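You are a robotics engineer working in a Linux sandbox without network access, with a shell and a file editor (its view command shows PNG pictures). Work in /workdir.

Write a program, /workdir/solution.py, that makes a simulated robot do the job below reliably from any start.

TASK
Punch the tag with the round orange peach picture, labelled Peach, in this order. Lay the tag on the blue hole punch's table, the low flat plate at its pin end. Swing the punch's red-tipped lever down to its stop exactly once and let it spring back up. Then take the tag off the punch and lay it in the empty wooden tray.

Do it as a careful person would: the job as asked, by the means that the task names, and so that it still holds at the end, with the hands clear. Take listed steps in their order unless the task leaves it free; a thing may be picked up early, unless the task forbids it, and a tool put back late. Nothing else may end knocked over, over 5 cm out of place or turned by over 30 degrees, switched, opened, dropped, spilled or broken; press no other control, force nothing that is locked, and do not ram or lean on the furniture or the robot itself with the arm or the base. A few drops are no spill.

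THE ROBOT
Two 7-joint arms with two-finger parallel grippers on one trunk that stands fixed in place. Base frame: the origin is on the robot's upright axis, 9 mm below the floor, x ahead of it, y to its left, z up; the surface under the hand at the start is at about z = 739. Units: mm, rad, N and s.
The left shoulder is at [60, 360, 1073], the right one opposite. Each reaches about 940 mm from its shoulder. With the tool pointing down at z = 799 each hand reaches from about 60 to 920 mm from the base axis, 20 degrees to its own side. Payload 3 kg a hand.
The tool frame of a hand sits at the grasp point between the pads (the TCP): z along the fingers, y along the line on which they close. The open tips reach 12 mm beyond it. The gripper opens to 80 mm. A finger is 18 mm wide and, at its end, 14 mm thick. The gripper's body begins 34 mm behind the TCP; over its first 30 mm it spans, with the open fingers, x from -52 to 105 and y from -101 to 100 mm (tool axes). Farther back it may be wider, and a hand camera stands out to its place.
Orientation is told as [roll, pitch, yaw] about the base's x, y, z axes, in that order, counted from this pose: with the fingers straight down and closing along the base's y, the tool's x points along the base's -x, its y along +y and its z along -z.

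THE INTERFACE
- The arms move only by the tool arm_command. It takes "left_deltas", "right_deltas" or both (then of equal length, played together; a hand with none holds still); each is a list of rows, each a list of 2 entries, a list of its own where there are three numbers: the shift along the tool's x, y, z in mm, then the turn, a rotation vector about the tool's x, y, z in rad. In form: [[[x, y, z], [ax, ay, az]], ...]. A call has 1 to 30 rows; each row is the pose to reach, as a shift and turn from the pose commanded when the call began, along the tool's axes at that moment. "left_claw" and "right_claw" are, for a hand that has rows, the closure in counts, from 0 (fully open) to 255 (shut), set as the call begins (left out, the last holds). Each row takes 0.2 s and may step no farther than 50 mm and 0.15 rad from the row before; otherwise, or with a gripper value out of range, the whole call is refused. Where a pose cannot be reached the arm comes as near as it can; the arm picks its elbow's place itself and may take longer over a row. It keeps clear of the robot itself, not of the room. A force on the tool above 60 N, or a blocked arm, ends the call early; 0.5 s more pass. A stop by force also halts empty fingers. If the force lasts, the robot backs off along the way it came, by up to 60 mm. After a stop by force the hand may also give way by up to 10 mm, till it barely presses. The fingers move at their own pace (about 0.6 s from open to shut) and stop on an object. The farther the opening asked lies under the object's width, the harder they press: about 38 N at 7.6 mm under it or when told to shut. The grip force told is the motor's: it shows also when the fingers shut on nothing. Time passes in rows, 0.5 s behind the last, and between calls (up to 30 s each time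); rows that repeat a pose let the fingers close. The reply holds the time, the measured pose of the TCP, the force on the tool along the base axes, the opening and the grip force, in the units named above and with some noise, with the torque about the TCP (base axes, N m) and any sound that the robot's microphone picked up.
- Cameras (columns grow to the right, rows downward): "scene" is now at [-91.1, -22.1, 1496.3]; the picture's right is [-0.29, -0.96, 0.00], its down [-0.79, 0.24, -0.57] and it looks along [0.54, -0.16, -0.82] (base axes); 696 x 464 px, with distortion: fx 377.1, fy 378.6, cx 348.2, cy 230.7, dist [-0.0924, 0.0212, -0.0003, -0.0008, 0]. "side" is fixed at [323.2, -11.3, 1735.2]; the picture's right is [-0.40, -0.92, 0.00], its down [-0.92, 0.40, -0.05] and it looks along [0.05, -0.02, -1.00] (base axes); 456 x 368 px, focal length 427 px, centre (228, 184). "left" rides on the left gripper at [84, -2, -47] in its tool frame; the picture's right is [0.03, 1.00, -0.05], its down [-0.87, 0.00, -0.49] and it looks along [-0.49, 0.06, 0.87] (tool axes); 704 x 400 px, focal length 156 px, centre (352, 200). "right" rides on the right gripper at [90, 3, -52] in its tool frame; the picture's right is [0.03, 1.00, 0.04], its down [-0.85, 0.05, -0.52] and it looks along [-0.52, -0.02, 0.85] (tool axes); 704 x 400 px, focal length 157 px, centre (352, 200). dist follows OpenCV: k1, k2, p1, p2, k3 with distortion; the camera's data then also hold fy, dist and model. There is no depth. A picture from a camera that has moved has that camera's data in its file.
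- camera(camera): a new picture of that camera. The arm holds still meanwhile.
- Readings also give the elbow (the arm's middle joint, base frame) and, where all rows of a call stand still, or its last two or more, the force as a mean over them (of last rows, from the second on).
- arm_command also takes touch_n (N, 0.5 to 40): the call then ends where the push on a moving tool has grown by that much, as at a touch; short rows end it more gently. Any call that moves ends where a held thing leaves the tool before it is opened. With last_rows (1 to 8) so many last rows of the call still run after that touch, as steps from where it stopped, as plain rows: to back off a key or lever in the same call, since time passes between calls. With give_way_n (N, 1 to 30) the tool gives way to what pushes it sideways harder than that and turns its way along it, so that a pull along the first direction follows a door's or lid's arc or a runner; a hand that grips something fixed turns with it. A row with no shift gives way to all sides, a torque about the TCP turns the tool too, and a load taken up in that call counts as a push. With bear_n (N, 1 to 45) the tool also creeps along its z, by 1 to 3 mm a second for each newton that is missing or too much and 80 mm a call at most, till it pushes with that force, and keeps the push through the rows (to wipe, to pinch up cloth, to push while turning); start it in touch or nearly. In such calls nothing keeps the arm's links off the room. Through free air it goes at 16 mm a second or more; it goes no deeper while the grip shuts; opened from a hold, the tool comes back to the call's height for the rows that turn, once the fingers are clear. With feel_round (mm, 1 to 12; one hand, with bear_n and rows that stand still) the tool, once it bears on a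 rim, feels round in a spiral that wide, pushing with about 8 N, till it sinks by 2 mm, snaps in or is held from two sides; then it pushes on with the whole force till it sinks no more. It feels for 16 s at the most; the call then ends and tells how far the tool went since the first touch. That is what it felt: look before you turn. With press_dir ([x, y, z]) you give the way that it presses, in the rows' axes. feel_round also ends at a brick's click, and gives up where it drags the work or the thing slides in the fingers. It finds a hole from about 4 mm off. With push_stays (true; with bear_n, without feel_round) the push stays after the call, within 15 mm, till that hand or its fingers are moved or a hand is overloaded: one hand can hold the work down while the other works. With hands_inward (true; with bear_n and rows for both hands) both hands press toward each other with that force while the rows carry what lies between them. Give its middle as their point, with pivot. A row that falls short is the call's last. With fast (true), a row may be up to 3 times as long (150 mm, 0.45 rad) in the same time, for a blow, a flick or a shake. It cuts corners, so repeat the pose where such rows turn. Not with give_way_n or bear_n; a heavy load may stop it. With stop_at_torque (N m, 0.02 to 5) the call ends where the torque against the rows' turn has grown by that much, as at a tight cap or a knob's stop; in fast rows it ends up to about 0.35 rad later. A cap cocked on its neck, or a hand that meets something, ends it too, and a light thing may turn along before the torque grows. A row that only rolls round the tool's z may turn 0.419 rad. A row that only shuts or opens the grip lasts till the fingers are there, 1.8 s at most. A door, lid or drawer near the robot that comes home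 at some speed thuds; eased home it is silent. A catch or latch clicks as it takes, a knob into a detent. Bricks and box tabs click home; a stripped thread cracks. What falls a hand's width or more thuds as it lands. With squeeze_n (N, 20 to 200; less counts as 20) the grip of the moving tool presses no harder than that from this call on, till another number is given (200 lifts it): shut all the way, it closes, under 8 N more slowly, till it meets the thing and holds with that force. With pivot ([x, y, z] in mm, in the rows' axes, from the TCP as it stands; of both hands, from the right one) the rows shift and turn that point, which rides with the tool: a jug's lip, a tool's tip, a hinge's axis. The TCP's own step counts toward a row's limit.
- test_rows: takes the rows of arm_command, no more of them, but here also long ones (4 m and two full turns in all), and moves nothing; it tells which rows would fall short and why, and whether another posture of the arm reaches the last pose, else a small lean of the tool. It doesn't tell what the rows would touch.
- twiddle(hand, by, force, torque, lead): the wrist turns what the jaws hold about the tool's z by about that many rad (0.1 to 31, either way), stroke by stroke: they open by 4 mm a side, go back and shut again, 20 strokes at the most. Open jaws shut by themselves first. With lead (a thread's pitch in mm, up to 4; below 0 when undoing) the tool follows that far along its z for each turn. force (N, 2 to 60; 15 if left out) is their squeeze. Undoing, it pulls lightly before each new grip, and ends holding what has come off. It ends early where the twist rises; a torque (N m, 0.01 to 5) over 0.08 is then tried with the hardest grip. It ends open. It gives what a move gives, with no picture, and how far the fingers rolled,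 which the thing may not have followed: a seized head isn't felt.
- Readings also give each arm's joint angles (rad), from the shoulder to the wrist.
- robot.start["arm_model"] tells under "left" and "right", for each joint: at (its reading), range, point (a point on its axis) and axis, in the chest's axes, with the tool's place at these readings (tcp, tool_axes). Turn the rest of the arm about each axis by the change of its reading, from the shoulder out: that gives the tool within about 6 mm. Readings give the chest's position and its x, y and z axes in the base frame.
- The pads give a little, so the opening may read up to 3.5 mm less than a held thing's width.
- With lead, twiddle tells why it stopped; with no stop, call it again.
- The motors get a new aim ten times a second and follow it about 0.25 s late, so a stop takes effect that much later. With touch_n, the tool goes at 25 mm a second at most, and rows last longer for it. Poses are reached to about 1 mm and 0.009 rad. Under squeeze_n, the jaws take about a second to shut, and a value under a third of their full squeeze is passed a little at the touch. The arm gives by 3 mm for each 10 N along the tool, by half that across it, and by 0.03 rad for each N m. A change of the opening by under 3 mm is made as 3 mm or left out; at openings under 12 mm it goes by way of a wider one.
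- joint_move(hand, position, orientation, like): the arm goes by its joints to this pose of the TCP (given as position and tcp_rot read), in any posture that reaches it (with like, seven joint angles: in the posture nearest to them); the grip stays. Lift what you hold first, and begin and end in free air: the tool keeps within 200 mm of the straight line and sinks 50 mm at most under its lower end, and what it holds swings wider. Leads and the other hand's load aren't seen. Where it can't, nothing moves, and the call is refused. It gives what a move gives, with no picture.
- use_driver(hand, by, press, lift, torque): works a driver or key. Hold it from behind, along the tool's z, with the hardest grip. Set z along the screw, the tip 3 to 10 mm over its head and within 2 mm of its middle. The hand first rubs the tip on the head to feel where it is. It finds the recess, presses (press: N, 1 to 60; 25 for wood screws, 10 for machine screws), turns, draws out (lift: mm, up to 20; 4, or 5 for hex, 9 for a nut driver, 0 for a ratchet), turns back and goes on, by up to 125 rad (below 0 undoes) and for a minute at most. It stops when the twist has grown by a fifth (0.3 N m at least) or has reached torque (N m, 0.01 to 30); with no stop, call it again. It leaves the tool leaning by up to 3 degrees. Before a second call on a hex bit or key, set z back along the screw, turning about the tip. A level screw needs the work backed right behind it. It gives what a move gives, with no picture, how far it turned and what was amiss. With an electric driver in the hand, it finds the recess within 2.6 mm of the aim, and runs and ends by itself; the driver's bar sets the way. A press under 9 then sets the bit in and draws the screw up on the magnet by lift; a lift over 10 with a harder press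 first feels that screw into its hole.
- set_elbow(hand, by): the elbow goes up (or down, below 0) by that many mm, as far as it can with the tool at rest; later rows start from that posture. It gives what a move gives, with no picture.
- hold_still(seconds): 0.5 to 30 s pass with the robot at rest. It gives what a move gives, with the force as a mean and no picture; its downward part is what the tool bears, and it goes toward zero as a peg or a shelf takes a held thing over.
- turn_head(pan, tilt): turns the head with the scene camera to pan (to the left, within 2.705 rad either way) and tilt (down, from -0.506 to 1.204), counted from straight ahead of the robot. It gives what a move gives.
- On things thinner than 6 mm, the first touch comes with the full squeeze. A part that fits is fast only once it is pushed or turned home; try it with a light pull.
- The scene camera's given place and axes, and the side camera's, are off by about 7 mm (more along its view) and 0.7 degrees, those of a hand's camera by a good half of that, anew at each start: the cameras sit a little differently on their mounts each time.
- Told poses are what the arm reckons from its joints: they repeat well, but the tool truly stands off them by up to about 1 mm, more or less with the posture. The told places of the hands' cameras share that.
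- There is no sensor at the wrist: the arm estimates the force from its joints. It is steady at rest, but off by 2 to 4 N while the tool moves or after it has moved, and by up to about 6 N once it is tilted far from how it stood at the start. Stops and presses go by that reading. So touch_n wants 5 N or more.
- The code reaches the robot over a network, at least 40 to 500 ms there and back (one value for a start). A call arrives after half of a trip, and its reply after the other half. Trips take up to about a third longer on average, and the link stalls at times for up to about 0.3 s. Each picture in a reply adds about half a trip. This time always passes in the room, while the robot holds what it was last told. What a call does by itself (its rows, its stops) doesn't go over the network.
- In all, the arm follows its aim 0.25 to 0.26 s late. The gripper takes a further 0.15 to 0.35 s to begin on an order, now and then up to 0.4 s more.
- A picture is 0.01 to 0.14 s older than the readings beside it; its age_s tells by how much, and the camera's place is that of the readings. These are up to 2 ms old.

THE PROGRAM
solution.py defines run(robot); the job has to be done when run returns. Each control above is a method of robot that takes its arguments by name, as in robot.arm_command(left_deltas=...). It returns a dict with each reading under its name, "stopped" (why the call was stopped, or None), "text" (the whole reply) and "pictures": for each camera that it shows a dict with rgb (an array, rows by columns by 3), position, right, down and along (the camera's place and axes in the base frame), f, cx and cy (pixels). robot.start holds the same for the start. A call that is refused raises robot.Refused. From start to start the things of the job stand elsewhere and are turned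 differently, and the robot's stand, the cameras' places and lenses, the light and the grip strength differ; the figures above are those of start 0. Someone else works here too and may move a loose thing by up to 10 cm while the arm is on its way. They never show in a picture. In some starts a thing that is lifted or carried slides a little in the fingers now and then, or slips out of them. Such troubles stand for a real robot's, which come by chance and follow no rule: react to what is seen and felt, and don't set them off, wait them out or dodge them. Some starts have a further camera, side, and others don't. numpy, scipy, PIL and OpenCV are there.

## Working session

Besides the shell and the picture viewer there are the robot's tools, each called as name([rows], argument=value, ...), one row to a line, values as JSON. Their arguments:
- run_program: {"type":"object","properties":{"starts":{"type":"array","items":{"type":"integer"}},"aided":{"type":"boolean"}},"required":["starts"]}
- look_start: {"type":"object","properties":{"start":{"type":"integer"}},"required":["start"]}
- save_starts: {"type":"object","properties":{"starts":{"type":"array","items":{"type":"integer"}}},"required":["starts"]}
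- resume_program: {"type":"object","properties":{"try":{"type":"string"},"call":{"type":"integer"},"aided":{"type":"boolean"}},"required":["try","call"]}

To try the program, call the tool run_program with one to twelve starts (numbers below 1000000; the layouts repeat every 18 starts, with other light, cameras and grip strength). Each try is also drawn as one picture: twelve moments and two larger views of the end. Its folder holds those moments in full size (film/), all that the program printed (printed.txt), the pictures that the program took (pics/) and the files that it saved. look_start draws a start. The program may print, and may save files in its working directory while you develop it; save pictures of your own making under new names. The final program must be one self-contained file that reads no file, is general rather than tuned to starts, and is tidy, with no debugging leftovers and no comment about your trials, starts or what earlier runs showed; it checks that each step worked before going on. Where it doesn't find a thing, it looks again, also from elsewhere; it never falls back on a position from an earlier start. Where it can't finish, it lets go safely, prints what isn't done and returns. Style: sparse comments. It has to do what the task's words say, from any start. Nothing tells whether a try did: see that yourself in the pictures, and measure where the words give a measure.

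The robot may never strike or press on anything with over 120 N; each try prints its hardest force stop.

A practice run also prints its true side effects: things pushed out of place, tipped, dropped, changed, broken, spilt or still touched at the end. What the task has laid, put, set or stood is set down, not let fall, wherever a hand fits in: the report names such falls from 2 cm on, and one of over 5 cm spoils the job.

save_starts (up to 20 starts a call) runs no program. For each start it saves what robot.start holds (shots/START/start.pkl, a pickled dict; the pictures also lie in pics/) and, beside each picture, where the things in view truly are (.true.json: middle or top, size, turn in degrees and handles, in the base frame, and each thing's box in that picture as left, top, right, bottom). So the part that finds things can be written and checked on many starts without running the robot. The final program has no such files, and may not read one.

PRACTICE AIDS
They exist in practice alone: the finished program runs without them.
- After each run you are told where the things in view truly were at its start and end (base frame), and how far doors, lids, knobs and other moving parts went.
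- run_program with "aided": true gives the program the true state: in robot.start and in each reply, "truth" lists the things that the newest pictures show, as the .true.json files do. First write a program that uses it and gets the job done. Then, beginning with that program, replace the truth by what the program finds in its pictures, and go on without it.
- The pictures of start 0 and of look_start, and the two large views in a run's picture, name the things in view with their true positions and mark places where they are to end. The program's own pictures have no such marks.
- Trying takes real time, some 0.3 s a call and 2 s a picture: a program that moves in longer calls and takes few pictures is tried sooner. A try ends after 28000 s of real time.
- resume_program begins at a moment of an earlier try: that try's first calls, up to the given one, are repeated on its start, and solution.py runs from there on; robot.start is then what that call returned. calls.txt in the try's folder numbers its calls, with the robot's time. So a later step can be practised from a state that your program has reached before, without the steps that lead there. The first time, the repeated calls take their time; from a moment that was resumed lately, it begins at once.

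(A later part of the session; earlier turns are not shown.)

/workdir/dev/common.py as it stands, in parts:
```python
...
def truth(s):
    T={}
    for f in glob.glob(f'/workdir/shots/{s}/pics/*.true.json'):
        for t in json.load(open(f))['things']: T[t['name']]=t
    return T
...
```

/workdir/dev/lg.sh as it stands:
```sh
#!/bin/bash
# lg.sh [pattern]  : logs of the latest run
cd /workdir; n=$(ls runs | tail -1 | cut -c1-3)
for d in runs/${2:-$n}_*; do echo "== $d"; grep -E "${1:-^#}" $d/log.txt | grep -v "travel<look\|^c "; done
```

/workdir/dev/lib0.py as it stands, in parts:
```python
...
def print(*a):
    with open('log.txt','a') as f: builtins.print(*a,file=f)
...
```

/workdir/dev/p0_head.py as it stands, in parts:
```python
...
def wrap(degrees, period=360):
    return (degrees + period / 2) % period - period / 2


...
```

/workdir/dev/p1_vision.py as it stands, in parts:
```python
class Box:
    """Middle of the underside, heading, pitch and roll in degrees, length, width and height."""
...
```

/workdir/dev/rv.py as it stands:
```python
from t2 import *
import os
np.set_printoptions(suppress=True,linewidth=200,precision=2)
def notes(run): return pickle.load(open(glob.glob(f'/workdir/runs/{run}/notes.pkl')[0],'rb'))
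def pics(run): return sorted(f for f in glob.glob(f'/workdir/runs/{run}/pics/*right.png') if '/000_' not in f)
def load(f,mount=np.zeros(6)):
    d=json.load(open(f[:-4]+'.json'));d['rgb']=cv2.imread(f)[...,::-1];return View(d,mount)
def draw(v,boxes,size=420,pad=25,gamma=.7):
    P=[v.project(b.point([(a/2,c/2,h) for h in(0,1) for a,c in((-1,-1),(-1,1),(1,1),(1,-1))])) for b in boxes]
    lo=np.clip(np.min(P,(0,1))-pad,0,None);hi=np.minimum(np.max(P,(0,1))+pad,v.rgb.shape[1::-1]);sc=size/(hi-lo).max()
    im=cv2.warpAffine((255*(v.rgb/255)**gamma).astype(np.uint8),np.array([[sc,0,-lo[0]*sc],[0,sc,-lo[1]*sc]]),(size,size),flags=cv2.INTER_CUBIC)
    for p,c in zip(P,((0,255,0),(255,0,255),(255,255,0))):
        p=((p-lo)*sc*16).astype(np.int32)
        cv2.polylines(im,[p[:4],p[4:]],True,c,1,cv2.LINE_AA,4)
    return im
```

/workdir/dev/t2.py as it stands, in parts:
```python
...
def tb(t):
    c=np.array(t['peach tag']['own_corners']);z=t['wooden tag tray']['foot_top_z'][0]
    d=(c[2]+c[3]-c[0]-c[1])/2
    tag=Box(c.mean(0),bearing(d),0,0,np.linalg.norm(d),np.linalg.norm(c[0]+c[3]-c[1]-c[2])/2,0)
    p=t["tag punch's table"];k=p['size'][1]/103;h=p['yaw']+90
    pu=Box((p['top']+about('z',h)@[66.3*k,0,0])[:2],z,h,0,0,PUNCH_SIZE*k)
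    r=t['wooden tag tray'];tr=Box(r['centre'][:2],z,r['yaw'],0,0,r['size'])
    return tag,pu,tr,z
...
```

run_program(starts=[2,5,11,13,16], aided=true)

```text
start 2: the program ran to its end; ended at 113 s after 91 calls; force stops 0; side effects: none; picture: runs/018_start2/film.png
truly, at the start (base frame, mm): peach tag middle [541.0, 291.0, 816.0], its own corners [[485.0, 323.0, 816.0], [486.0, 256.0, 816.0], [598.0, 259.0, 816.0], [597.0, 325.0, 816.0]], 100% lying open; tag punch's table top [494.0, 111.0, 808.0], turned -93.0 degrees; tag punch lever middle [592.0, 106.0, 866.0], turned to -0.0 degrees (shut 0.0, open 21.0); wooden tag tray middle [485.0, -31.0, 805.0], turned 158.0 degrees; thread take-up link middle [691.0, -392.0, 1079.0], slid to 0.0 (shut -2.0, open 39.0); cream ribbon reel middle [541.0, 291.0, 805.0], turned -93.0 degrees; journal page middle [729.0, 410.0, 795.0], its own corners [[650.0, 466.0, 795.0], [650.0, 353.0, 795.0], [809.0, 354.0, 795.0], [809.0, 466.0, 795.0]], 100% lying open; plum tag middle [690.0, -51.0, 795.0], its own corners [[637.0, -12.0, 795.0], [630.0, -78.0, 795.0], [742.0, -90.0, 795.0], [749.0, -24.0, 795.0]], 100% lying open; thread tension dial middle [688.0, -454.0, 1050.0], turned to 90.0 degrees (shut 0.0, open 180.0); muslin strip middle [702.0, 249.0, 796.0], its own corners [[642.0, 287.0, 796.0], [635.0, 234.0, 795.0], [762.0, 212.0, 795.0], [769.0, 264.0, 796.0]], 100% lying open; bobbin cover middle [665.0, -395.0, 879.0], slid to 0.0 (shut 0.0, open 39.0); accessory drawer middle [722.0, -327.0, 838.0], slid to 0.0 (shut 0.0, open 60.0); lemon tag middle [690.0, 38.0, 795.0], its own corners [[632.0, 68.0, 795.0], [635.0, 2.0, 795.0], [748.0, 8.0, 795.0], [744.0, 74.0, 795.0]],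 100% lying open; presser foot middle [743.0, -399.0, 919.0], slid to 6.6 (shut 0.0, open 10.0); tag punch middle [567.0, 107.0, 824.0], turned -93.0 degrees; apple tag middle [698.0, 126.0, 795.0], its own corners [[645.0, 164.0, 795.0], [640.0, 98.0, 795.0], [751.0, 89.0, 795.0], [757.0, 155.0, 795.0]], 100% lying open
truly, at the end (base frame, mm): peach tag middle [541.0, 291.0, 816.0], its own corners [[485.0, 323.0, 816.0], [486.0, 256.0, 816.0], [598.0, 259.0, 816.0], [597.0, 325.0, 816.0]], 100% lying open; tag punch's table top [494.0, 111.0, 808.0], turned -93.0 degrees; tag punch lever middle [592.0, 106.0, 866.0], turned to -0.0 degrees (shut 0.0, open 21.0); wooden tag tray middle [485.0, -31.0, 805.0], turned 158.0 degrees; cream ribbon reel middle [541.0, 291.0, 805.0], turned -93.0 degrees; tag punch middle [567.0, 107.0, 824.0], turned -93.0 degrees; muslin strip middle [702.0, 249.0, 796.0], its own corners [[642.0, 287.0, 796.0], [635.0, 234.0, 795.0], [762.0, 212.0, 795.0], [769.0, 264.0, 796.0]], 100% lying open; journal page middle [729.0, 410.0, 795.0], its own corners [[650.0, 466.0, 795.0], [650.0, 353.0, 795.0], [809.0, 354.0, 795.0], [809.0, 466.0, 795.0]], 100% lying open; apple tag middle [698.0, 126.0, 795.0], its own corners [[645.0, 164.0, 795.0], [640.0, 98.0, 795.0], [751.0, 89.0, 795.0], [757.0, 155.0, 795.0]], 100% lying open; lemon tag middle [690.0, 38.0, 795.0], its own corners [[632.0, 68.0, 795.0], [635.0, 2.0, 795.0], [748.0, 8.0, 795.0], [744.0, 74.0, 795.0]], 100% lying open; pear picture middle [848.0, 243.0, 795.0], its own corners [[798.0, 281.0, 795.0], [791.0, 218.0, 795.0], [897.0, 205.0, 795.0], [905.0, 269.0, 795.0]], 100% lying open; cherry picture middle [843.0, 158.0, 795.0], its own corners [[789.0, 188.0, 795.0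], [791.0, 124.0, 795.0], [898.0, 128.0, 795.0], [896.0, 192.0, 795.0]], 100% lying open; plum tag middle [690.0, -51.0, 795.0], its own corners [[637.0, -12.0, 795.0], [630.0, -78.0, 795.0], [742.0, -90.0, 795.0], [749.0, -24.0, 795.0]], 100% lying open
truly, parts that move: tag punch lever turns from 0 (shut) to 21 (open) degrees: -0 at the start, -0 to -0 on the way, -0 at the end; thread take-up link slides from -2 (shut) to 39 (open) mm: 0 at the start, 0 to 0 on the way, 0 at the end; thread tension dial turns from 0 (shut) to 180 (open) degrees: 90 at the start, 90 to 90 on the way, 90 at the end; bobbin cover slides from 0 (shut) to 39 (open) mm: 0 at the start, 0 to 0 on the way, 0 at the end; accessory drawer slides from 0 (shut) to 60 (open) mm: 0 at the start, 0 to 0 on the way, 0 at the end; presser foot slides from 0 (shut) to 10 (open) mm: 6.6 at the start, 6.6 to 6.6 on the way, 6.6 at the end; stitch width dial turns from 0 (shut) to 120 (open) degrees: 96 at the start, 96 to 96 on the way, 96 at the end; punch pin slides from 0 (shut) to 6 (open) mm: -0 at the start, -0 to -0 on the way, -0 at the end
Not done: laying the tag on the punch, punching it, laying it in the tray (a place is out of reach).

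start 5: the program ran to its end; ended at 213 s after 160 calls; force stops 0; side effects: none; picture: runs/018_start5/film.png
truly, at the start (base frame, mm): peach tag middle [542.0, 167.0, 724.0], its own corners [[494.0, 198.0, 724.0], [492.0, 140.0, 724.0], [590.0, 136.0, 724.0], [592.0, 194.0, 724.0]], 100% lying open; tag punch's table top [491.0, 13.0, 716.0], turned -97.0 degrees; tag punch lever middle [575.0, 3.0, 766.0], turned to -0.0 degrees (shut 0.0, open 21.0); wooden tag tray middle [441.0, -322.0, 713.0], turned 103.0 degrees; thread tension dial middle [628.0, -490.0, 927.0], turned to 90.0 degrees (shut 0.0, open 180.0); needle bar middle [666.0, -444.0, 837.0], slid to 0.0 (shut -1.0, open 21.0); cream ribbon reel middle [542.0, 167.0, 714.0], turned -97.0 degrees; bobbin cover middle [611.0, -437.0, 777.0], slid to 0.0 (shut 0.0, open 34.0); journal page middle [713.0, 260.0, 704.0], its own corners [[647.0, 313.0, 704.0], [640.0, 215.0, 704.0], [779.0, 207.0, 704.0], [785.0, 305.0, 704.0]], 100% lying open; presser foot middle [679.0, -445.0, 812.0], slid to 5.8 (shut 0.0, open 8.0); muslin strip middle [680.0, 121.0, 705.0], its own corners [[629.0, 158.0, 705.0], [621.0, 112.0, 705.0], [730.0, 86.0, 705.0], [739.0, 131.0, 705.0]], 100% lying open; stitch width dial middle [611.0, -568.0, 898.0], turned to 96.0 degrees (shut 0.0, open 120.0); brown thread bobbin middle [629.0, -440.0, 769.0], turned -97.0 degrees; feed dog middle [665.0, -444.0, 776.0], slid to -0.0 (shut -1.0, open 3.0); accessory drawer middle [665.0, -381.0, 742.0], slid to 0.0 (shut 0.0, open 52.0); presser foot lever middle [771.0, -445.0, 864.0], turned to 70.0 degrees (shut 0.0, open 70.0)
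truly, at the end (base frame, mm): peach tag middle [448.0, -334.0, 709.0], its own corners [[466.0, -280.0, 711.0], [410.0, -292.0, 711.0], [430.0, -388.0, 708.0], [487.0, -376.0, 708.0]], 100% lying open; tag punch's table top [491.0, 13.0, 716.0], turned -97.0 degrees; tag punch lever middle [576.0, 3.0, 766.0], turned to -0.0 degrees (shut 0.0, open 21.0); wooden tag tray middle [441.0, -322.0, 713.0], turned 103.0 degrees; bobbin cover middle [611.0, -437.0, 777.0], slid to 0.0 (shut 0.0, open 34.0); accessory drawer middle [665.0, -381.0, 742.0], slid to 0.0 (shut 0.0, open 52.0); plum tag middle [652.0, -139.0, 705.0], its own corners [[608.0, -103.0, 705.0], [599.0, -160.0, 705.0], [695.0, -176.0, 705.0], [705.0, -119.0, 705.0]], 100% lying open; thread take-up link middle [633.0, -436.0, 952.0], slid to 0.0 (shut -2.0, open 34.0); tag punch middle [554.0, 5.0, 730.0], turned -97.0 degrees; needle bar middle [666.0, -444.0, 837.0], slid to 0.0 (shut -1.0, open 21.0); presser foot middle [679.0, -445.0, 812.0], slid to 5.8 (shut 0.0, open 8.0); thread tension dial middle [628.0, -490.0, 927.0], turned to 90.0 degrees (shut 0.0, open 180.0); lemon tag middle [657.0, -62.0, 705.0], its own corners [[608.0, -32.0, 705.0], [607.0, -90.0, 705.0], [706.0, -91.0, 705.0], [706.0, -33.0, 705.0]], 100% lying open; stitch width dial middle [611.0, -568.0, 898.0], turned to 96.0 degrees (shut 0.0, open 120.0); apple tag middle [669.0, 15.0, 705.0], its own corners [[625.0, 51.0, 705.0], [617.0, -7.0, 705.0], [714.0, -21.0, 705.0], [722.0, 36.0, 705.0]], 100% lying open; sewing machine middle [658.0, -529.0, 861.0], turned -97.0 degrees
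truly, parts that move: tag punch lever turns from 0 (shut) to 21 (open) degrees: -0 at the start, -0 to 21 on the way, -0 at the end; thread tension dial turns from 0 (shut) to 180 (open) degrees: 90 at the start, 90 to 90 on the way, 90 at the end; needle bar slides from -1 (shut) to 21 (open) mm: 0 at the start, 0 to 0 on the way, 0 at the end; bobbin cover slides from 0 (shut) to 34 (open) mm: 0 at the start, 0 to 0 on the way, 0 at the end; presser foot slides from 0 (shut) to 8 (open) mm: 5.8 at the start, 5.8 to 5.8 on the way, 5.8 at the end; stitch width dial turns from 0 (shut) to 120 (open) degrees: 96 at the start, 96 to 96 on the way, 96 at the end; feed dog slides from -1 (shut) to 3 (open) mm: -0 at the start, -0 to -0 on the way, -0 at the end; accessory drawer slides from 0 (shut) to 52 (open) mm: 0 at the start, 0 to 0 on the way, 0 at the end

start 11: the program ran to its end; ended at 220 s after 183 calls; force stops 0; side effects: none; picture: runs/018_start11/film.png
truly, at the start (base frame, mm): peach tag middle [488.0, 207.0, 736.0], its own corners [[438.0, 237.0, 736.0], [438.0, 178.0, 736.0], [538.0, 178.0, 736.0], [538.0, 237.0, 736.0]], 100% lying open; tag punch's table top [443.0, 48.0, 728.0], turned -94.0 degrees; tag punch lever middle [530.0, 42.0, 779.0], turned to -0.0 degrees (shut 0.0, open 21.0); wooden tag tray middle [379.0, -257.0, 725.0], turned 12.0 degrees; thread take-up link middle [610.0, -401.0, 968.0], slid to 0.0 (shut -2.0, open 34.0); thread tension dial middle [607.0, -456.0, 943.0], turned to 90.0 degrees (shut 0.0, open 180.0); needle bar middle [644.0, -407.0, 851.0], slid to 0.0 (shut -1.0, open 21.0); presser foot lever middle [750.0, -403.0, 878.0], turned to 70.0 degrees (shut 0.0, open 70.0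); presser foot middle [656.0, -408.0, 826.0], slid to 5.9 (shut 0.0, open 9.0); bobbin cover middle [587.0, -403.0, 791.0], slid to 0.0 (shut 0.0, open 34.0); feed dog middle [643.0, -407.0, 790.0], slid to -0.0 (shut -1.0, open 3.0); brown thread bobbin middle [605.0, -404.0, 782.0], turned -94.0 degrees; accessory drawer middle [639.0, -343.0, 755.0], slid to 0.0 (shut 0.0, open 53.0); rotary hook middle [605.0, -404.0, 772.0], turned to -0.0 degrees (shut 0.0, open 360.0); stitch width dial middle [594.0, -536.0, 913.0], turned to 96.0 degrees (shut 0.0, open 120.0); brown thread spool middle [675.0, -581.0, 1006.0], turned -94.0 degrees
truly, at the end (base frame, mm): peach tag middle [395.0, -253.0, 720.0], its own corners [[340.0, -234.0, 720.0], [352.0, -292.0, 720.0], [450.0, -272.0, 720.0], [438.0, -214.0, 720.0]], 100% lying open; tag punch's table top [445.0, 49.0, 728.0], turned -94.0 degrees; tag punch lever middle [531.0, 43.0, 779.0], turned to -0.0 degrees (shut 0.0, open 21.0); wooden tag tray middle [379.0, -257.0, 725.0], turned 12.0 degrees; tag punch middle [510.0, 44.0, 742.0], turned -94.0 degrees; plum tag middle [614.0, -98.0, 717.0], its own corners [[568.0, -63.0, 717.0], [561.0, -122.0, 717.0], [660.0, -134.0, 717.0], [667.0, -75.0, 717.0]], 100% lying open; bobbin cover middle [587.0, -403.0, 791.0], slid to 0.0 (shut 0.0, open 34.0); brown thread bobbin middle [605.0, -404.0, 782.0], turned -94.0 degrees; accessory drawer middle [639.0, -343.0, 755.0], slid to 0.0 (shut 0.0, open 53.0); lemon tag middle [617.0, -19.0, 717.0], its own corners [[566.0, 8.0, 717.0], [568.0, -51.0, 717.0], [668.0, -47.0, 717.0], [666.0, 12.0, 717.0]], 100% lying open; needle bar middle [644.0, -407.0, 851.0], slid to 0.0 (shut -1.0, open 21.0); feed dog middle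 [643.0, -407.0, 790.0], slid to -0.0 (shut -1.0, open 3.0); presser foot middle [656.0, -408.0, 826.0], slid to 5.9 (shut 0.0, open 9.0); thread tension dial middle [607.0, -456.0, 943.0], turned to 90.0 degrees (shut 0.0, open 180.0); apple tag middle [626.0, 59.0, 717.0], its own corners [[579.0, 93.0, 717.0], [573.0, 35.0, 717.0], [672.0, 25.0, 717.0], [678.0, 83.0, 717.0]], 100% lying open
truly, parts that move: tag punch lever turns from 0 (shut) to 21 (open) degrees: -0 at the start, -0 to 21 on the way, -0 at the end; thread take-up link slides from -2 (shut) to 34 (open) mm: 0 at the start, 0 to 0 on the way, 0 at the end; thread tension dial turns from 0 (shut) to 180 (open) degrees: 90 at the start, 90 to 90 on the way, 90 at the end; needle bar slides from -1 (shut) to 21 (open) mm: 0 at the start, 0 to 0 on the way, 0 at the end; presser foot lever turns from 0 (shut) to 70 (open) degrees: 70 at the start, 70 to 70 on the way, 70 at the end; presser foot slides from 0 (shut) to 9 (open) mm: 5.9 at the start, 5.9 to 5.9 on the way, 5.9 at the end; bobbin cover slides from 0 (shut) to 34 (open) mm: 0 at the start, 0 to 0 on the way, 0 at the end; feed dog slides from -1 (shut) to 3 (open) mm: -0 at the start, -0 to -0 on the way, -0 at the end

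start 13: the program ran to its end; ended at 206 s after 152 calls; force stops 0; side effects: none; picture: runs/018_start13/film.png
truly, at the start (base frame, mm): peach tag middle [453.0, 382.0, 818.0], its own corners [[392.0, 405.0, 818.0], [403.0, 340.0, 818.0], [514.0, 358.0, 818.0], [503.0, 424.0, 818.0]], 100% lying open; tag punch's table top [433.0, 197.0, 809.0], turned -85.0 degrees; tag punch lever middle [530.0, 206.0, 867.0], turned to -0.0 degrees (shut 0.0, open 21.0); wooden tag tray middle [459.0, -248.0, 806.0], turned 61.0 degrees; thread tension dial middle [706.0, -335.0, 1051.0], turned to 90.0 degrees (shut 0.0, open 180.0); cream ribbon reel middle [453.0, 382.0, 807.0], turned -85.0 degrees; muslin strip middle [619.0, 363.0, 797.0], its own corners [[554.0, 392.0, 797.0], [555.0, 339.0, 797.0], [684.0, 335.0, 797.0], [683.0, 389.0, 797.0]], 100% lying open; bobbin cover middle [675.0, -280.0, 880.0], slid to 0.0 (shut 0.0, open 39.0); presser foot middle [753.0, -272.0, 920.0], slid to 6.6 (shut 0.0, open 10.0); journal page middle [623.0, 527.0, 796.0], its own corners [[536.0, 571.0, 796.0], [552.0, 460.0, 796.0], [709.0, 483.0, 796.0], [693.0, 594.0, 796.0]], 100% lying open; brown thread bobbin middle [695.0, -278.0, 870.0], turned -85.0 degrees; accessory drawer middle [722.0, -204.0, 840.0], slid to 0.0 (shut 0.0, open 60.0); tag punch middle [506.0, 204.0, 826.0], turned -85.0 degrees; presser foot lever middle [856.0, -250.0, 979.0], turned to 70.0 degrees (shut 0.0, open 70.0); apple tag middle [633.0, 242.0, 797.0], its own corners [[574.0, 271.0, 797.0], [578.0, 205.0, 797.0], [691.0, 212.0, 797.0], [687.0, 278.0, 797.0]], 100% lying open; stitch width dial middle [707.0, -426.0, 1018.0], turned to 96.0 degrees (shut 0.0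, open 120.0)
truly, at the end (base frame, mm): peach tag middle [461.0, -240.0, 801.0], its own corners [[403.0, -270.0, 803.0], [460.0, -305.0, 803.0], [519.0, -209.0, 801.0], [462.0, -174.0, 801.0]], 100% lying open; tag punch's table top [434.0, 197.0, 809.0], turned -85.0 degrees; tag punch lever middle [532.0, 206.0, 867.0], turned to -0.0 degrees (shut 0.0, open 21.0); wooden tag tray middle [459.0, -248.0, 806.0], turned 61.0 degrees; bobbin cover middle [675.0, -280.0, 880.0], slid to 0.0 (shut 0.0, open 39.0); accessory drawer middle [722.0, -204.0, 840.0], slid to 0.0 (shut 0.0, open 60.0); needle bar middle [739.0, -274.0, 948.0], slid to 0.0 (shut -1.0, open 24.0); presser foot middle [753.0, -272.0, 920.0], slid to 6.6 (shut 0.0, open 10.0); thread tension dial middle [706.0, -335.0, 1051.0], turned to 90.0 degrees (shut 0.0, open 180.0); plum tag middle [650.0, 64.0, 797.0], its own corners [[592.0, 95.0, 797.0], [595.0, 29.0, 797.0], [707.0, 34.0, 797.0], [704.0, 100.0, 797.0]], 100% lying open; stitch width dial middle [707.0, -426.0, 1018.0], turned to 96.0 degrees (shut 0.0, open 120.0); tag punch middle [507.0, 204.0, 826.0], turned -85.0 degrees; stitch length dial middle [699.0, -473.0, 1019.0], turned to 60.0 degrees (shut 0.0, open 90.0); lemon tag middle [638.0, 152.0, 797.0], its own corners [[576.0, 173.0, 797.0], [590.0, 108.0, 797.0], [700.0, 131.0, 797.0], [686.0, 196.0, 797.0]], 100% lying open; sewing machine middle [749.0, -371.0, 976.0], turned -85.0 degrees; stitch pattern dial middle [698.0, -519.0, 912.0], turned to 45.0 degrees (shut 0.0, open 90.0)
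truly, parts that move: tag punch lever turns from 0 (shut) to 21 (open) degrees: -0 at the start, -0 to 21 on the way, -0 at the end; thread tension dial turns from 0 (shut) to 180 (open) degrees: 90 at the start, 90 to 90 on the way, 90 at the end; bobbin cover slides from 0 (shut) to 39 (open) mm: 0 at the start, 0 to 0 on the way, 0 at the end; presser foot slides from 0 (shut) to 10 (open) mm: 6.6 at the start, 6.6 to 6.6 on the way, 6.6 at the end; accessory drawer slides from 0 (shut) to 60 (open) mm: 0 at the start, 0 to 0 on the way, 0 at the end; presser foot lever turns from 0 (shut) to 70 (open) degrees: 70 at the start, 70 to 70 on the way, 70 at the end; stitch width dial turns from 0 (shut) to 120 (open) degrees: 96 at the start, 96 to 96 on the way, 96 at the end; stitch length dial turns from 0 (shut) to 90 (open) degrees: 60 at the start, 60 to 60 on the way, 60 at the end

start 16: the program ran to its end; ended at 232 s after 170 calls; force stops 0; side effects: none; picture: runs/018_start16/film.png
truly, at the start (base frame, mm): peach tag middle [522.0, 297.0, 724.0], its own corners [[468.0, 317.0, 724.0], [478.0, 259.0, 724.0], [576.0, 276.0, 724.0], [566.0, 334.0, 724.0]], 100% lying open; tag punch's table top [504.0, 133.0, 716.0], turned -84.0 degrees; tag punch lever middle [590.0, 141.0, 767.0], turned to -0.0 degrees (shut 0.0, open 21.0); wooden tag tray middle [455.0, -179.0, 713.0], turned 3.0 degrees; thread take-up link middle [741.0, -281.0, 955.0], slid to 0.0 (shut -2.0, open 34.0); thread tension dial middle [747.0, -336.0, 930.0], turned to 90.0 degrees (shut 0.0, open 180.0); needle bar middle [775.0, -282.0, 839.0], slid to 0.0 (shut -1.0, open 21.0); cream ribbon reel middle [522.0, 297.0, 714.0], turned -84.0 degrees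; presser foot middle [788.0, -280.0, 814.0], slid to 5.9 (shut 0.0, open 9.0); presser foot lever middle [879.0, -260.0, 866.0], turned to 70.0 degrees (shut 0.0, open 70.0); bobbin cover middle [719.0, -287.0, 779.0], slid to 0.0 (shut 0.0, open 34.0); journal page middle [671.0, 425.0, 705.0], its own corners [[594.0, 464.0, 705.0], [609.0, 366.0, 705.0], [748.0, 387.0, 705.0], [733.0, 485.0, 705.0]], 100% lying open; muslin strip middle [668.0, 281.0, 705.0], its own corners [[611.0, 306.0, 705.0], [612.0, 259.0, 705.0], [726.0, 256.0, 705.0], [725.0, 303.0, 705.0]], 100% lying open; brown thread bobbin middle [737.0, -285.0, 770.0], turned -84.0 degrees; feed dog middle [775.0, -282.0, 778.0], slid to -0.0 (shut -1.0, open 3.0); accessory drawer middle [761.0, -220.0, 743.0], slid to 0.0 (shut 0.0, open 53.0)
truly, at the end (base frame, mm): peach tag middle [455.0, -181.0, 711.0], its own corners [[404.0, -154.0, 716.0], [408.0, -213.0, 717.0], [506.0, -207.0, 711.0], [502.0, -148.0, 711.0]], 100% lying open; tag punch's table top [504.0, 134.0, 716.0], turned -85.0 degrees; tag punch lever middle [591.0, 142.0, 767.0], turned to -0.0 degrees (shut 0.0, open 21.0); wooden tag tray middle [455.0, -179.0, 713.0], turned 3.0 degrees; tag punch middle [569.0, 140.0, 730.0], turned -85.0 degrees; plum tag middle [696.0, 17.0, 705.0], its own corners [[645.0, 44.0, 705.0], [648.0, -15.0, 705.0], [747.0, -10.0, 705.0], [744.0, 49.0, 705.0]], 100% lying open; bobbin cover middle [719.0, -287.0, 779.0], slid to 0.0 (shut 0.0, open 34.0); accessory drawer middle [761.0, -220.0, 743.0], slid to 0.0 (shut 0.0, open 53.0); lemon tag middle [686.0, 93.0, 705.0], its own corners [[631.0, 109.0, 705.0], [645.0, 52.0, 705.0], [742.0, 78.0, 705.0], [727.0, 134.0, 705.0]], 100% lying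 open; needle bar middle [775.0, -282.0, 839.0], slid to 0.0 (shut -1.0, open 21.0); thread tension dial middle [747.0, -336.0, 930.0], turned to 90.0 degrees (shut 0.0, open 180.0); presser foot middle [788.0, -280.0, 814.0], slid to 5.9 (shut 0.0, open 9.0); apple tag middle [680.0, 172.0, 705.0], its own corners [[628.0, 197.0, 705.0], [633.0, 139.0, 705.0], [732.0, 147.0, 705.0], [727.0, 206.0, 705.0]], 100% lying open
truly, parts that move: tag punch lever turns from 0 (shut) to 21 (open) degrees: -0 at the start, -0 to 21 on the way, -0 at the end; thread take-up link slides from -2 (shut) to 34 (open) mm: 0 at the start, 0 to 0 on the way, 0 at the end; thread tension dial turns from 0 (shut) to 180 (open) degrees: 90 at the start, 90 to 90 on the way, 90 at the end; needle bar slides from -1 (shut) to 21 (open) mm: 0 at the start, 0 to 0 on the way, 0 at the end; presser foot slides from 0 (shut) to 9 (open) mm: 5.9 at the start, 5.9 to 5.9 on the way, 5.9 at the end; presser foot lever turns from 0 (shut) to 70 (open) degrees: 70 at the start, 70 to 70 on the way, 70 at the end; bobbin cover slides from 0 (shut) to 34 (open) mm: 0 at the start, 0 to 0 on the way, 0 at the end; feed dog slides from -1 (shut) to 3 (open) mm: -0 at the start, -0 to -0 on the way, -0 at the end
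```

```bash
cd /workdir && dev/lg.sh '^#|Error' | grep -v 'glow\|touch True\| under ' | cut -c1-150
```

```text
== runs/018_start11
# 23 calib 5 [-0.    0.    0.   -3.33  3.52  4.11] 1.00
# 31 punch [1.   0.71 0.92 0.31]
# 31 survey punch err [-1.1 -0.9 -0.9  0.4 -2.5] tray err [ 4.5  5.  -2.8 -1.3 -0.9] desk err -0.9
# 39 measure True 1.00 [0.82 0.81 0.83 0.82] [ 0.01  0.55 -0.04 -0.8   1.33 -1.59]
# 39 located tag err [-0.  -0.7  0.2  0.1 -0.4] desk err -0.9 [-0.45  1.07] [-34.76 165.31   3.63]
# 46 confirm [1.   0.75 1.   0.44] [-0.36 -0.89  0.   -0.2 ]
# 55 confirm [0.92 0.79 0.88 0.38] [-2.26 -0.17  0.    0.11]
# 69 measure False 0.72 [0.66 0.52 0.7  0.56] [ 2.74 -0.14  1.24 -3.93  1.46 -2.65]
# 69 located tag err [-0.2 -0.9  0.6 -0.2  0.3] desk err -1.2 [-0.61  1.2 ] [-0.72  2.58  1.3 ]
# 73 hover 0.67 0.00 0.27 0.07
# 89 lever 24.00 20.28 [-3.4 -3.  15.4]
# 96 short <genexpr><route right hand would fall short: row 3, 4 (row 3: the arm would meet the robot's body; short by 72.0 mm and 0.559 rad; another 
# 97 short <genexpr><route right hand would fall short: row 2, 3, 4 (row 2: the arm would meet the robot's body; short by 17.0 mm and 0.087 rad; anoth
# 98 short <genexpr><route right hand would fall short: row 3, 4 (row 3: joint 4 at its end (1 is at the shoulder); short by 45.0 mm and 0.244 rad; an
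# 103 short <genexpr><route right hand would fall short: row 2, 3, 4 (row 2: the arm would meet the robot's body; short by 12.0 mm and 0.314 rad; anot
# 104 short <genexpr><route right hand would fall short: row 2, 3, 4 (row 2: the arm would meet the robot's body; short by 36.0 mm and 0.471 rad; anot
# 105 short <genexpr><route right hand would fall short: row 3, 4 (row 3: the arm would meet the robot's body; short by 65.0 mm and 0.541 rad; another
# 109 tray punch err [-3.1 -0.9 -1.2  0.4 -2.5] tray err [ 0.6  0.8 -1.2 -0.6  2. ] desk err -1.2 [1. 1. 1. 1.] [150.04 136.4   18.1 ]
# 117 measure False 0.72 [0.66 0.51 0.69 0.56] [ 3.17 -0.53  0.85 -3.29  1.47 -1.1 ]
# 117 located tag err [-0.3 -0.4  0.8 -0.6 -0.6] desk err -1.2 [-0.75  1.46] [-1.67  1.83  0.72]
# 124 confirm [1.   0.38 0.88 0.  ] [-0.57 -0.43  0.    0.46]
# 129 short <genexpr><route right hand would fall short: row 3, 4, 5, 6, 7 (row 3: joint 4, 5 at its end (1 is at the shoulder); short by 8.0 mm and 0
# 130 short <genexpr><route right hand would fall short: row 3, 4, 5, 6, 7 (row 3: joint 4, 5 at its end (1 is at the shoulder); short by 9.0 mm and 0
# 131 short <genexpr><route right hand would fall short: row 3, 4, 5, 6, 7 (row 3: joint 4, 5 at its end (1 is at the shoulder); short by 8.0 mm and 0
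# 132 short <genexpr><route right hand would fall short: row 3, 4, 5, 6, 7 (row 3: joint 5 at its end (1 is at the shoulder); short by 51.0 mm and 0.0
# 133 short <genexpr><route right hand would fall short: row 3, 4, 5, 6, 7 (row 3: joint 4, 5 at its end (1 is at the shoulder); short by 55.0 mm and 
# 134 short <genexpr><route right hand would fall short: row 3, 4, 5, 6, 7 (row 3: the arm would meet the robot's body; short by 36.0 mm and 0.052 rad
# 135 short <genexpr><route right hand would fall short: row 6, 7 (row 6: joint 5 at its end (1 is at the shoulder); short by 13.0 mm and 0.0 rad; no 
# 136 short <genexpr><route right hand would fall short: row 6, 7 (row 6: joint 5 at its end (1 is at the shoulder); short by 13.0 mm and 0.0 rad; no 
# 137 short <genexpr><route right hand would fall short: row 6, 7 (row 6: joint 5 at its end (1 is at the shoulder); short by 13.0 mm and 0.0 rad; no 
# 138 short <genexpr><route right hand would fall short: row 6, 7 (row 6: joint 5 at its end (1 is at the shoulder); short by 19.0 mm and 0.0 rad; no 
# 139 short <genexpr><route right hand would fall short: row 6, 7 (row 6: joint 5 at its end (1 is at the shoulder); short by 19.0 mm and 0.0 rad; no 
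# 140 short <genexpr><route right hand would fall short: row 3, 4, 5, 6, 7 (row 3: the arm would meet the robot's body; short by 18.0 mm and 0.035 rad
# 141 approach 11.43 0 35
# 145 confirm [1.  0.1 1.  0.1] [1.27 1.2  0.   0.1 ]
# 150 SETBACK the arm fell short
# 152 short <genexpr><route right hand would fall short: row 2, 3, 4 (row 2: the arm would meet the robot's body; short by 55.0 mm and 0.663 rad; anot
# 153 short <genexpr><route right hand would fall short: row 2, 3, 4 (row 2: the arm would meet the robot's body; short by 60.0 mm and 0.681 rad; anot
# 154 short <genexpr><route right hand would fall short: row 3, 4 (row 3: joint 1, 3 at its end (1 is at the shoulder); short by 38.0 mm and 0.262 rad
# 155 short <genexpr><route right hand would fall short: row 2, 3, 4 (row 2: the arm would meet the robot's body; short by 60.0 mm and 0.681 rad; anot
# 156 short <genexpr><route right hand would fall short: row 2, 3, 4 (row 2: the arm would meet the robot's body; short by 59.0 mm and 0.698 rad; anot
# 157 short <genexpr><route right hand would fall short: row 3, 4 (row 3: the arm can't take that pose from this posture; short by 80.0 mm and 0.681 r
# 158 short <genexpr><route right hand would fall short: row 2, 3, 4 (row 2: the arm would meet the robot's body; short by 55.0 mm and 0.663 rad; no c
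# 159 short <genexpr><route right hand would fall short: row 2, 3, 4 (row 2: the arm would meet the robot's body; short by 74.0 mm and 0.663 rad; no c
# 160 short <genexpr><route right hand would fall short: row 3, 4 (row 3: the arm would meet the robot's body; short by 72.0 mm and 0.454 rad; no clea
# 161 short <genexpr><route right hand would fall short: row 2, 3, 4 (row 2: the arm can't take that pose from this posture; short by 12.0 mm and 0.12
# 162 short <genexpr><route right hand would fall short: row 2, 3, 4 (row 2: the arm would meet the robot's body; short by 59.0 mm and 0.75 rad; anoth
# 167 short <genexpr><route right hand would fall short: row 3, 4 (row 3: the arm would meet the robot's body; short by 45.0 mm and 0.663 rad; another
# 168 short <genexpr><route right hand would fall short: row 2, 3, 4 (row 2: the arm would meet the robot's body; short by 16.0 mm and 0.122 rad; anot
# 169 short <genexpr><route right hand would fall short: row 3, 4 (row 3: the arm would meet the robot's body; short by 61.0 mm and 0.419 rad; another
# 173 tray punch err [-3.1 -0.9 -0.9  0.4 -2.5] tray err [ 0.3  0.5 -0.9 -0.5  0.2] desk err -0.9 [1. 1. 1. 1.] [148.23 135.46  18.96]
# 174 short <genexpr><route right hand would fall short: row 2, 3, 4 (row 2: the arm would meet the robot's body; short by 21.0 mm and 0.349 rad; anot
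# 175 short <genexpr><route right hand would fall short: row 2, 3, 4 (row 2: the arm would meet the robot's body; short by 40.0 mm and 0.471 rad; anot
# 183 measure True 0.39 [-0.01  0.72  0.8   0.81] [-18.76  -5.59  24.11  -1.56  14.98  -2.91]
# 183 located tag err [-0.2  0.4  1.4 -1.  -0.4] desk err -0.9 [ 2.16 -2.28] [ 31.14 290.1   14.06]
== runs/018_start13
# 23 calib 5 [ 0.01 -0.   -0.   -1.84  2.35 -1.81] 0.98
# 31 punch [1.   0.6  0.9  0.29]
# 31 survey punch err [-2.8 -1.8  0.8  0.5 -5.2] tray err [ 8.  -7.3  3.1 -0.6  7.9] desk err 0.8
# 39 measure True 1.00 [0.85 0.85 0.85 0.85] [ 0.22  0.51  0.17 -0.58  2.21 -1.61]
# 39 located tag err [-0.1 -0.2  0.6 -0.2 -2.1] desk err 0.8 [-0.33  1.29] [-38.06 186.97   3.74]
# 46 confirm [1.   0.06 1.   0.  ] [-0.1  -2.42  0.   -0.31]
# 52 short <genexpr><route right hand would fall short: row 2, 3, 4 (row 2: the arm would meet the other arm; short by 71.0 mm and 0.017 rad; another 
# 56 confirm [1.   0.75 0.88 0.21] [-1.92 -0.29  0.   -0.22]
# 70 measure False 0.72 [0.67 0.56 0.7  0.59] [ 1.9   0.93 -0.9  -3.26  3.41 -5.94]
# 70 located tag err [-0.5  0.2 -0.   0.3 -2.1] desk err -0.3 [1.3  0.93] [0.86 2.81 0.36]
# 74 hover 0.67 0.00 0.35 0.07
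# 91 lever 25.50 19.98 [ 0.2 -0.6 17.4]
# 105 tray punch err [-3.8 -1.8 -0.3  0.5 -5.2] tray err [ 0.1 -0.2 -0.3 -0.5 -1.5] desk err -0.3 [1. 1. 1. 1.] [174.5  143.78  21.21]
# 113 measure False 0.73 [0.67 0.55 0.7  0.58] [ 2.51  0.9  -2.1  -3.21  2.49 -4.26]
# 113 located tag err [-0.3 -0.2  0.   0.5 -1.5] desk err -0.3 [0.92 1.15] [-0.12  2.99  0.34]
# 120 confirm [1.   0.   0.81 0.06] [-0.25 -3.64  0.    0.81]
# 125 approach 60.52 0 45
# 129 confirm [1.   0.   1.   0.05] [0.44 3.12 0.   0.03]
# 135 short <genexpr><route right hand would fall short: row 3, 4 (row 3: joint 3, 5 at its end (1 is at the shoulder); short by 18.0 mm and 0.175 rad
# 136 short <genexpr><route right hand would fall short: row 3, 4 (row 3: joint 3, 5 at its end (1 is at the shoulder); short by 18.0 mm and 0.175 rad
# 144 tray punch err [-3.8 -1.8 -0.2  0.5 -5.2] tray err [-0.1 -0.2 -0.2 -0.4 -1.2] desk err -0.2 [1. 1. 1. 1.] [174.82 143.78  20.35]
# 152 measure True 0.69 [0.73 0.78 0.85 0.85] [-3.14  0.81  3.8  -0.98 -1.01 -7.07]
# 152 located tag err [ 2.4 -1.  -4.6 -0.3 -2.2] desk err -0.2 [1.6 4.3] [ 33.07 393.    52.57]
== runs/018_start16
# 23 calib 4 [-0.   -0.01 -0.01  1.43 -0.9  -0.42] 1.00
# 31 punch [0.92 0.23 0.85 0.31]
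# 31 survey punch err [ 5.7  8.4 -1.6 -0.1 13.6] tray err [-25.1  -7.8   8.8   0.2  -7.9] desk err -1.6
# 39 measure True 1.00 [0.83 0.78 0.84 0.79] [ 0.37  0.66 -0.98 -0.42  1.04 -2.19]
# 39 located tag err [-0.1 -0.4  1.1  0.1  0. ] desk err -1.6 [-1.16  1.28] [-27.94 156.83   3.98]
# 46 confirm [1.   0.69 1.   0.81] [-0.7  -0.85  0.   -0.6 ]
# 55 confirm [0.79 0.   0.79 0.08] [-0.56  0.43  0.    0.38]
# 69 measure False 0.67 [0.67 0.46 0.68 0.5 ] [ 2.46 -0.53 -3.   -0.23 -0.24 -4.12]
# 69 located tag err [-0.1 -0.7 -0.1  0.4  0.7] desk err -0.5 [3.57 0.09] [4.92 0.96 0.04]
# 73 hover 0.00 0.00 0.28 0.13
# 82 punch [0.42 0.   0.81 0.54]
# 82 SETBACK the views of the punch don't agree
# 87 hover 0.67 0.70 0.31 0.15
# 104 lever 25.50 21.18 [ 0.5 -3.2 16.7]
# 118 tray punch err [-38.9 -16.1  -0.5  -0.8  16.8] tray err [-2.9 -2.3 -0.5  0.8 -0.6] desk err -0.5 [1.   1.   0.47 1.  ] [153.43 111.81  16.46]
# 119 short <genexpr><route right hand would fall short: row 3, 4 (row 3: joint 3 at its end (1 is at the shoulder); short by 141.0 mm and 0.803 rad; 
# 120 short <genexpr><route right hand would fall short: row 3, 4 (row 3: joint 3 at its end (1 is at the shoulder); short by 108.0 mm and 0.541 rad; 
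# 121 short <genexpr><route right hand would fall short: row 2 (row 2: joint 3 at its end (1 is at the shoulder); short by 87.0 mm and 0.401 rad; anot
# 129 measure False 0.78 [0.61 0.45 0.64 0.48] [ 1.62 -0.39 -3.64  1.76 -2.1  -1.2 ]
# 129 located tag err [ 0.1 -0.6 -0.2  0.7  0.7] desk err -0.5 [ 3.88 -0.33] [-41.26  21.29   1.71]
# 136 confirm [1.   0.25 0.75 0.5 ] [-0.33 -1.99  0.    0.67]
# 142 approach 3.83 0 45
# 146 confirm [1.   0.25 0.9  0.85] [ 1.79 -0.73  0.    0.12]
# 152 short <genexpr><route right hand would fall short: row 3, 4 (row 3: the arm would meet the robot's body; short by 4.0 mm and 0.087 rad; another 
# 153 short <genexpr><route right hand would fall short: row 3, 4 (row 3: the arm would meet the robot's body; short by 4.0 mm and 0.07 rad; another p
# 154 short <genexpr><route right hand would fall short: row 3, 4 (row 3: the arm would meet the robot's body; short by 11.0 mm and 0.105 rad; another
# 162 tray punch err [-38.9 -16.1  -1.2  -0.8  16.8] tray err [-2.8 -1.4 -1.2  0.8 -0.8] desk err -1.2 [1.   1.   0.97 1.  ] [153.2  110.26  17.33]
# 170 measure True 0.41 [0.68 0.42 0.83 0.79] [  1.27  -2.37   8.22  -2.56 -14.08  -3.25]
# 170 located tag err [ 0.2 -0.7 -4.1  0.2  1.1] desk err -1.2 [ 1.7  -1.11] [ 31.48 299.22   0.45]
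== runs/018_start2
# 23 calib 5 [-0.    0.   -0.   -2.12  1.12 -3.38] 0.98
# 31 punch [0.81 1.   0.29 0.96]
# 31 survey punch err [-2.8 -1.3  3.   0.9 -3.3] tray err [-5.5 11.5  5.7  0.8 -8.6] desk err 3.0
# 39 measure True 1.00 [0.82 0.75 0.83 0.76] [ 0.09  0.36 -0.27 -1.18  0.39 -1.71]
# 39 located tag err [-0.  -1.  -0.   0.   1.2] desk err 3.0 [ 0.01 -0.05] [-101.74  179.81    3.36]
# 40 short <genexpr><route right hand would fall short: row 3, 4 (row 3: the arm is stretched; short by 48.0 mm and 0.908 rad; no clear posture reache
# 41 short <genexpr><route right hand would fall short: row 3, 4 (row 3: the arm is stretched; short by 28.0 mm and 1.187 rad; no clear posture reache
# 42 short <genexpr><route right hand would fall short: row 3, 4 (row 3: the arm is stretched; short by 73.0 mm and 0.75 rad; no clear posture reaches
# 42 SETBACK a place is out of reach
# 51 measure True 1.00 [0.82 0.76 0.83 0.78] [-0.29  0.49 -0.01 -0.85 -0.53  1.81]
# 51 located tag err [-0.3 -0.9 -0.1 -0.1  1.2] desk err 3.0 [0.13 0.03] [-102.01  179.95    3.25]
# 52 short <genexpr><route right hand would fall short: row 3, 4 (row 3: the arm is stretched; short by 48.0 mm and 0.908 rad; no clear posture reache
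# 53 short <genexpr><route right hand would fall short: row 3, 4 (row 3: the arm is stretched; short by 27.0 mm and 1.187 rad; no clear posture reache
# 54 short <genexpr><route right hand would fall short: row 3, 4 (row 3: the arm is stretched; short by 73.0 mm and 0.75 rad; no clear posture reaches
# 54 SETBACK a place is out of reach
# 63 measure True 1.00 [0.81 0.76 0.82 0.77] [ 0.1   0.42 -0.1  -1.23 -0.38  0.88]
# 63 located tag err [-0.2 -1.2  0.1 -0.   1.2] desk err 3.0 [-0.02  0.08] [-101.93  179.63    3.34]
# 64 short <genexpr><route right hand would fall short: row 3, 4 (row 3: the arm is stretched; short by 48.0 mm and 0.908 rad; no clear posture reache
# 65 short <genexpr><route right hand would fall short: row 3, 4 (row 3: the arm is stretched; short by 27.0 mm and 1.187 rad; no clear posture reache
# 66 short <genexpr><route right hand would fall short: row 3, 4 (row 3: the arm is stretched; short by 73.0 mm and 0.75 rad; no clear posture reaches
# 66 SETBACK a place is out of reach
# 75 measure True 1.00 [0.81 0.74 0.83 0.75] [-0.22  0.33  0.09 -0.84 -0.88  1.43]
# 75 located tag err [-0.3 -1.   0.2 -0.1  1.2] desk err 3.0 [0.09 0.14] [-102.07  179.88    3.3 ]
# 76 short <genexpr><route right hand would fall short: row 3, 4 (row 3: the arm is stretched; short by 48.0 mm and 0.908 rad; no clear posture reache
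# 77 short <genexpr><route right hand would fall short: row 3, 4 (row 3: the arm is stretched; short by 28.0 mm and 1.187 rad; no clear posture reache
# 78 short <genexpr><route right hand would fall short: row 3, 4 (row 3: the arm is stretched; short by 73.0 mm and 0.75 rad; no clear posture reaches
# 78 SETBACK a place is out of reach
# 87 measure True 1.00 [0.81 0.73 0.83 0.74] [-0.17  0.46 -0.16 -0.63 -0.84  1.56]
# 87 located tag err [-0.2 -1.  -0.  -0.   1.2] desk err 3.0 [ 0.02 -0.1 ] [-101.94  179.77    3.33]
# 88 short <genexpr><route right hand would fall short: row 3, 4 (row 3: the arm is stretched; short by 48.0 mm and 0.908 rad; no clear posture reache
# 89 short <genexpr><route right hand would fall short: row 3, 4 (row 3: the arm is stretched; short by 28.0 mm and 1.204 rad; no clear posture reache
# 90 short <genexpr><route right hand would fall short: row 3, 4 (row 3: the arm is stretched; short by 74.0 mm and 0.75 rad; no clear posture reaches
# 90 SETBACK a place is out of reach
== runs/018_start5
# 23 calib 5 [-0.    0.   -0.01  1.93 -3.87  1.21] 0.97
# 31 punch [1.   0.58 0.79 0.35]
# 31 survey punch err [-3.9  0.6  0.2  2.  -4.8] tray err [ -8.  -10.4  -0.7  -0.4   1.6] desk err 0.2
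# 39 measure True 1.00 [0.83 0.83 0.83 0.84] [ 0.12  0.29 -0.01 -0.39  1.5  -1.56]
# 39 located tag err [-1.5  0.3  1.   0.6 -0.3] desk err 0.2 [-0.71  0.66] [-38.82 163.07   3.23]
# 46 confirm [1.   0.06 0.81 0.  ] [-1.46 -1.71  0.   -0.58]
# 55 confirm [0.96 0.54 0.88 0.29] [-3.79  0.07  0.   -0.66]
# 69 measure False 0.69 [0.68 0.53 0.71 0.57] [ 1.77 -0.01 -1.33 -3.7   2.58 -5.66]
# 69 located tag err [-0.7  0.5  0.1  1.8  0.1] desk err -0.2 [1.52 0.69] [-2.81  2.53  0.32]
# 73 hover 0.67 0.00 0.31 0.19
# 89 lever 24.00 19.53 [-8.2 -5.9 17.7]
# 96 short <genexpr><route right hand would fall short: row 3, 4 (row 3: joint 4, 7 at its end (1 is at the shoulder); short by 15.0 mm and 0.105 rad;
# 97 short <genexpr><route right hand would fall short: row 3, 4 (row 3: the arm would meet the robot's body; short by 90.0 mm and 0.681 rad; another 
# 98 short <genexpr><route right hand would fall short: row 3, 4 (row 3: joint 4, 7 at its end (1 is at the shoulder); short by 16.0 mm and 0.07 rad; 
# 103 short <genexpr><route right hand would fall short: row 3, 4 (row 3: the arm would meet the robot's body; short by 16.0 mm and 0.489 rad; another
# 104 short <genexpr><route right hand would fall short: row 2, 3, 4 (row 2: the arm would meet the robot's body; short by 8.0 mm and 0.122 rad; anoth
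# 105 short <genexpr><route right hand would fall short: row 3, 4 (row 3: the arm would meet the robot's body; short by 22.0 mm and 0.175 rad; another
# 109 tray punch err [-3.9  0.6 -0.2  2.  -4.8] tray err [-1.   0.8 -0.2  0.4  3.3] desk err -0.2 [1. 1. 1. 1.] [162.31 119.27  17.96]
# 117 measure False 0.70 [0.68 0.53 0.7  0.57] [ 2.12 -0.28 -0.96 -3.75  2.16 -4.  ]
# 117 located tag err [-1.1  0.4  0.2  1.6 -0.3] desk err -0.2 [1.34 0.78] [-2.59  2.79  0.48]
# 124 confirm [0.88 0.31 0.81 0.06] [-1.74 -2.77  0.    1.66]
# 129 short <genexpr><route right hand would fall short: row 3, 4, 5, 6, 7 (row 3: joint 5, 6 at its end (1 is at the shoulder); short by 49.0 mm and 
# 130 short <genexpr><route right hand would fall short: row 3, 4, 5, 6, 7 (row 3: joint 5, 6 at its end (1 is at the shoulder); short by 51.0 mm and 
# 131 short <genexpr><route right hand would fall short: row 3, 4, 5, 6, 7 (row 3: joint 5, 6 at its end (1 is at the shoulder); short by 52.0 mm and 
# 132 short <genexpr><route right hand would fall short: row 3, 4, 5, 6, 7 (row 3: joint 5, 6 at its end (1 is at the shoulder); short by 22.0 mm and 
# 133 short <genexpr><route right hand would fall short: row 3, 4, 5, 6, 7 (row 3: joint 5, 6 at its end (1 is at the shoulder); short by 24.0 mm and 
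# 134 short <genexpr><route right hand would fall short: row 3, 4, 5, 6, 7 (row 3: joint 5, 6 at its end (1 is at the shoulder); short by 24.0 mm and 
# 135 approach -76.61 0 45
# 139 confirm [0.25 0.95 0.05 1.  ] [ 2.38 -3.33  0.   -0.3 ]
# 152 tray punch err [-3.9  0.6 -0.3  2.  -4.8] tray err [-0.2  0.4 -0.3  0.2  2.3] desk err -0.3 [1.   1.   1.   0.82] [161.32 117.72  19.3 ]
# 160 measure True 0.59 [0.69 0.73 0.82 0.82] [-3.14 -1.03  3.25 -4.   -1.52  2.36]
# 160 located tag err [-0.8  0.3 -0.5  0.1 -0.5] desk err -0.3 [ 0.74 -1.22] [ 44.77 393.57  72.85]
```

```bash
cd /workdir/dev && cat >> rv.py <<'E'
def picn(run,n):
    d=glob.glob(f'/workdir/runs/{run}')[0]
    cs=[int(l.split()[1]) for l in open(d+'/log.txt') if l.startswith('c ') and l.split()[-1]=='right']
    P=pics(run);return [p for c,p in zip(cs,P) if c<=n]
E
python3 - <<'E'
from rv import *
ims=[]
for r,ns in(('018_start16',(31,82)),('018_start2',(31,))):
  N=notes(r);n=N[0][2]
  for k in ns:
    b=Box([x for x in N if x[1]>=k][0][2]['punch'])
    ims+=[draw(load(f,n['mount']),[b],pad=45) for f in picn(r,k)[-2:]]
cv2.imwrite('../view/a.png',np.vstack([np.hstack(ims[0::2]),np.hstack(ims[1::2])])[...,::-1])
for s in list(range(18))+[18,19,20,21]:
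    try:
        t=truth(s);tag,pu,tr,z=tb(t);q=(tr.centre-pu.centre)@pu.axes
        print(s,'k tag %.3f punch %.3f'%(tag.length/102,t['tag punch']['size'][1]/161),'punch',pu.centre.round(),round(pu.heading),'tray',tr.centre[:2].round(),round(wrap(tr.heading,180)),tr.size,'rel',q[:2].round())
    except Exception as e: print(s,repr(e))
E
```

```text
0 k tag 1.000 punch 1.000 punch [589.  63. 739.] -6 tray [ 462. -288.] -5 [161. 118.  17.] rel [ -90. -362.]
1 k tag 0.997 punch 0.994 punch [503.  80. 720.] 2 tray [468. -66.] -33 [155. 132.  17.] rel [ -40. -145.]
2 k tag 1.098 punch 1.099 punch [567. 107. 795.] -3 tray [485. -31.] -22 [182. 134.  20.] rel [ -74. -142.]
3 k tag 1.082 punch 1.075 punch [479. 196. 783.] 5 tray [398. -62.] 47 [174. 137.  20.] rel [-103. -250.]
4 k tag 1.054 punch 1.056 punch [541.  97. 779.] -4 tray [ 417. -208.] 67 [162. 132.  19.] rel [-102. -313.]
5 KeyError('tag punch')
6 KeyError('tag punch')
7 k tag 1.059 punch 1.056 punch [538. 178. 771.] 4 tray [ 471. -228.] 50 [153. 130.  19.] rel [ -95. -400.]
8 KeyError('tag punch')
9 k tag 1.108 punch 1.106 punch [555.  80. 816.] -5 tray [ 421. -280.] -37 [167. 145.  19.] rel [-102. -370.]
10 KeyError('tag punch')
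11 KeyError('tag punch')
12 k tag 1.048 punch 1.050 punch [538. 157. 779.] 7 tray [ 496. -100.] -4 [166. 139.  17.] rel [ -73. -250.]
13 k tag 1.103 punch 1.099 punch [506. 203. 796.] 5 tray [ 459. -248.] 61 [176. 144.  18.] rel [ -86. -446.]
14 k tag 0.978 punch 0.975 punch [550. 177. 722.] 5 tray [480. -64.] -27 [160. 134.  17.] rel [ -90. -234.]
15 k tag 1.074 punch 1.075 punch [563. 120. 787.] -3 tray [ 441. -149.] 61 [162. 145.  20.] rel [-108. -275.]
16 KeyError('tag punch')
17 k tag 1.101 punch 1.099 punch [515. 179. 795.] 4 tray [ 454. -274.] -17 [170. 141.  18.] rel [ -92. -448.]
18 k tag 1.000 punch 1.000 punch [589.  63. 739.] -6 tray [ 462. -288.] -5 [161. 118.  17.] rel [ -90. -362.]
19 KeyError('tag punch')
20 KeyError('tag punch')
21 k tag 1.082 punch 1.075 punch [479. 196. 783.] 5 tray [398. -62.] 47 [174. 137.  20.] rel [-103. -250.]
```

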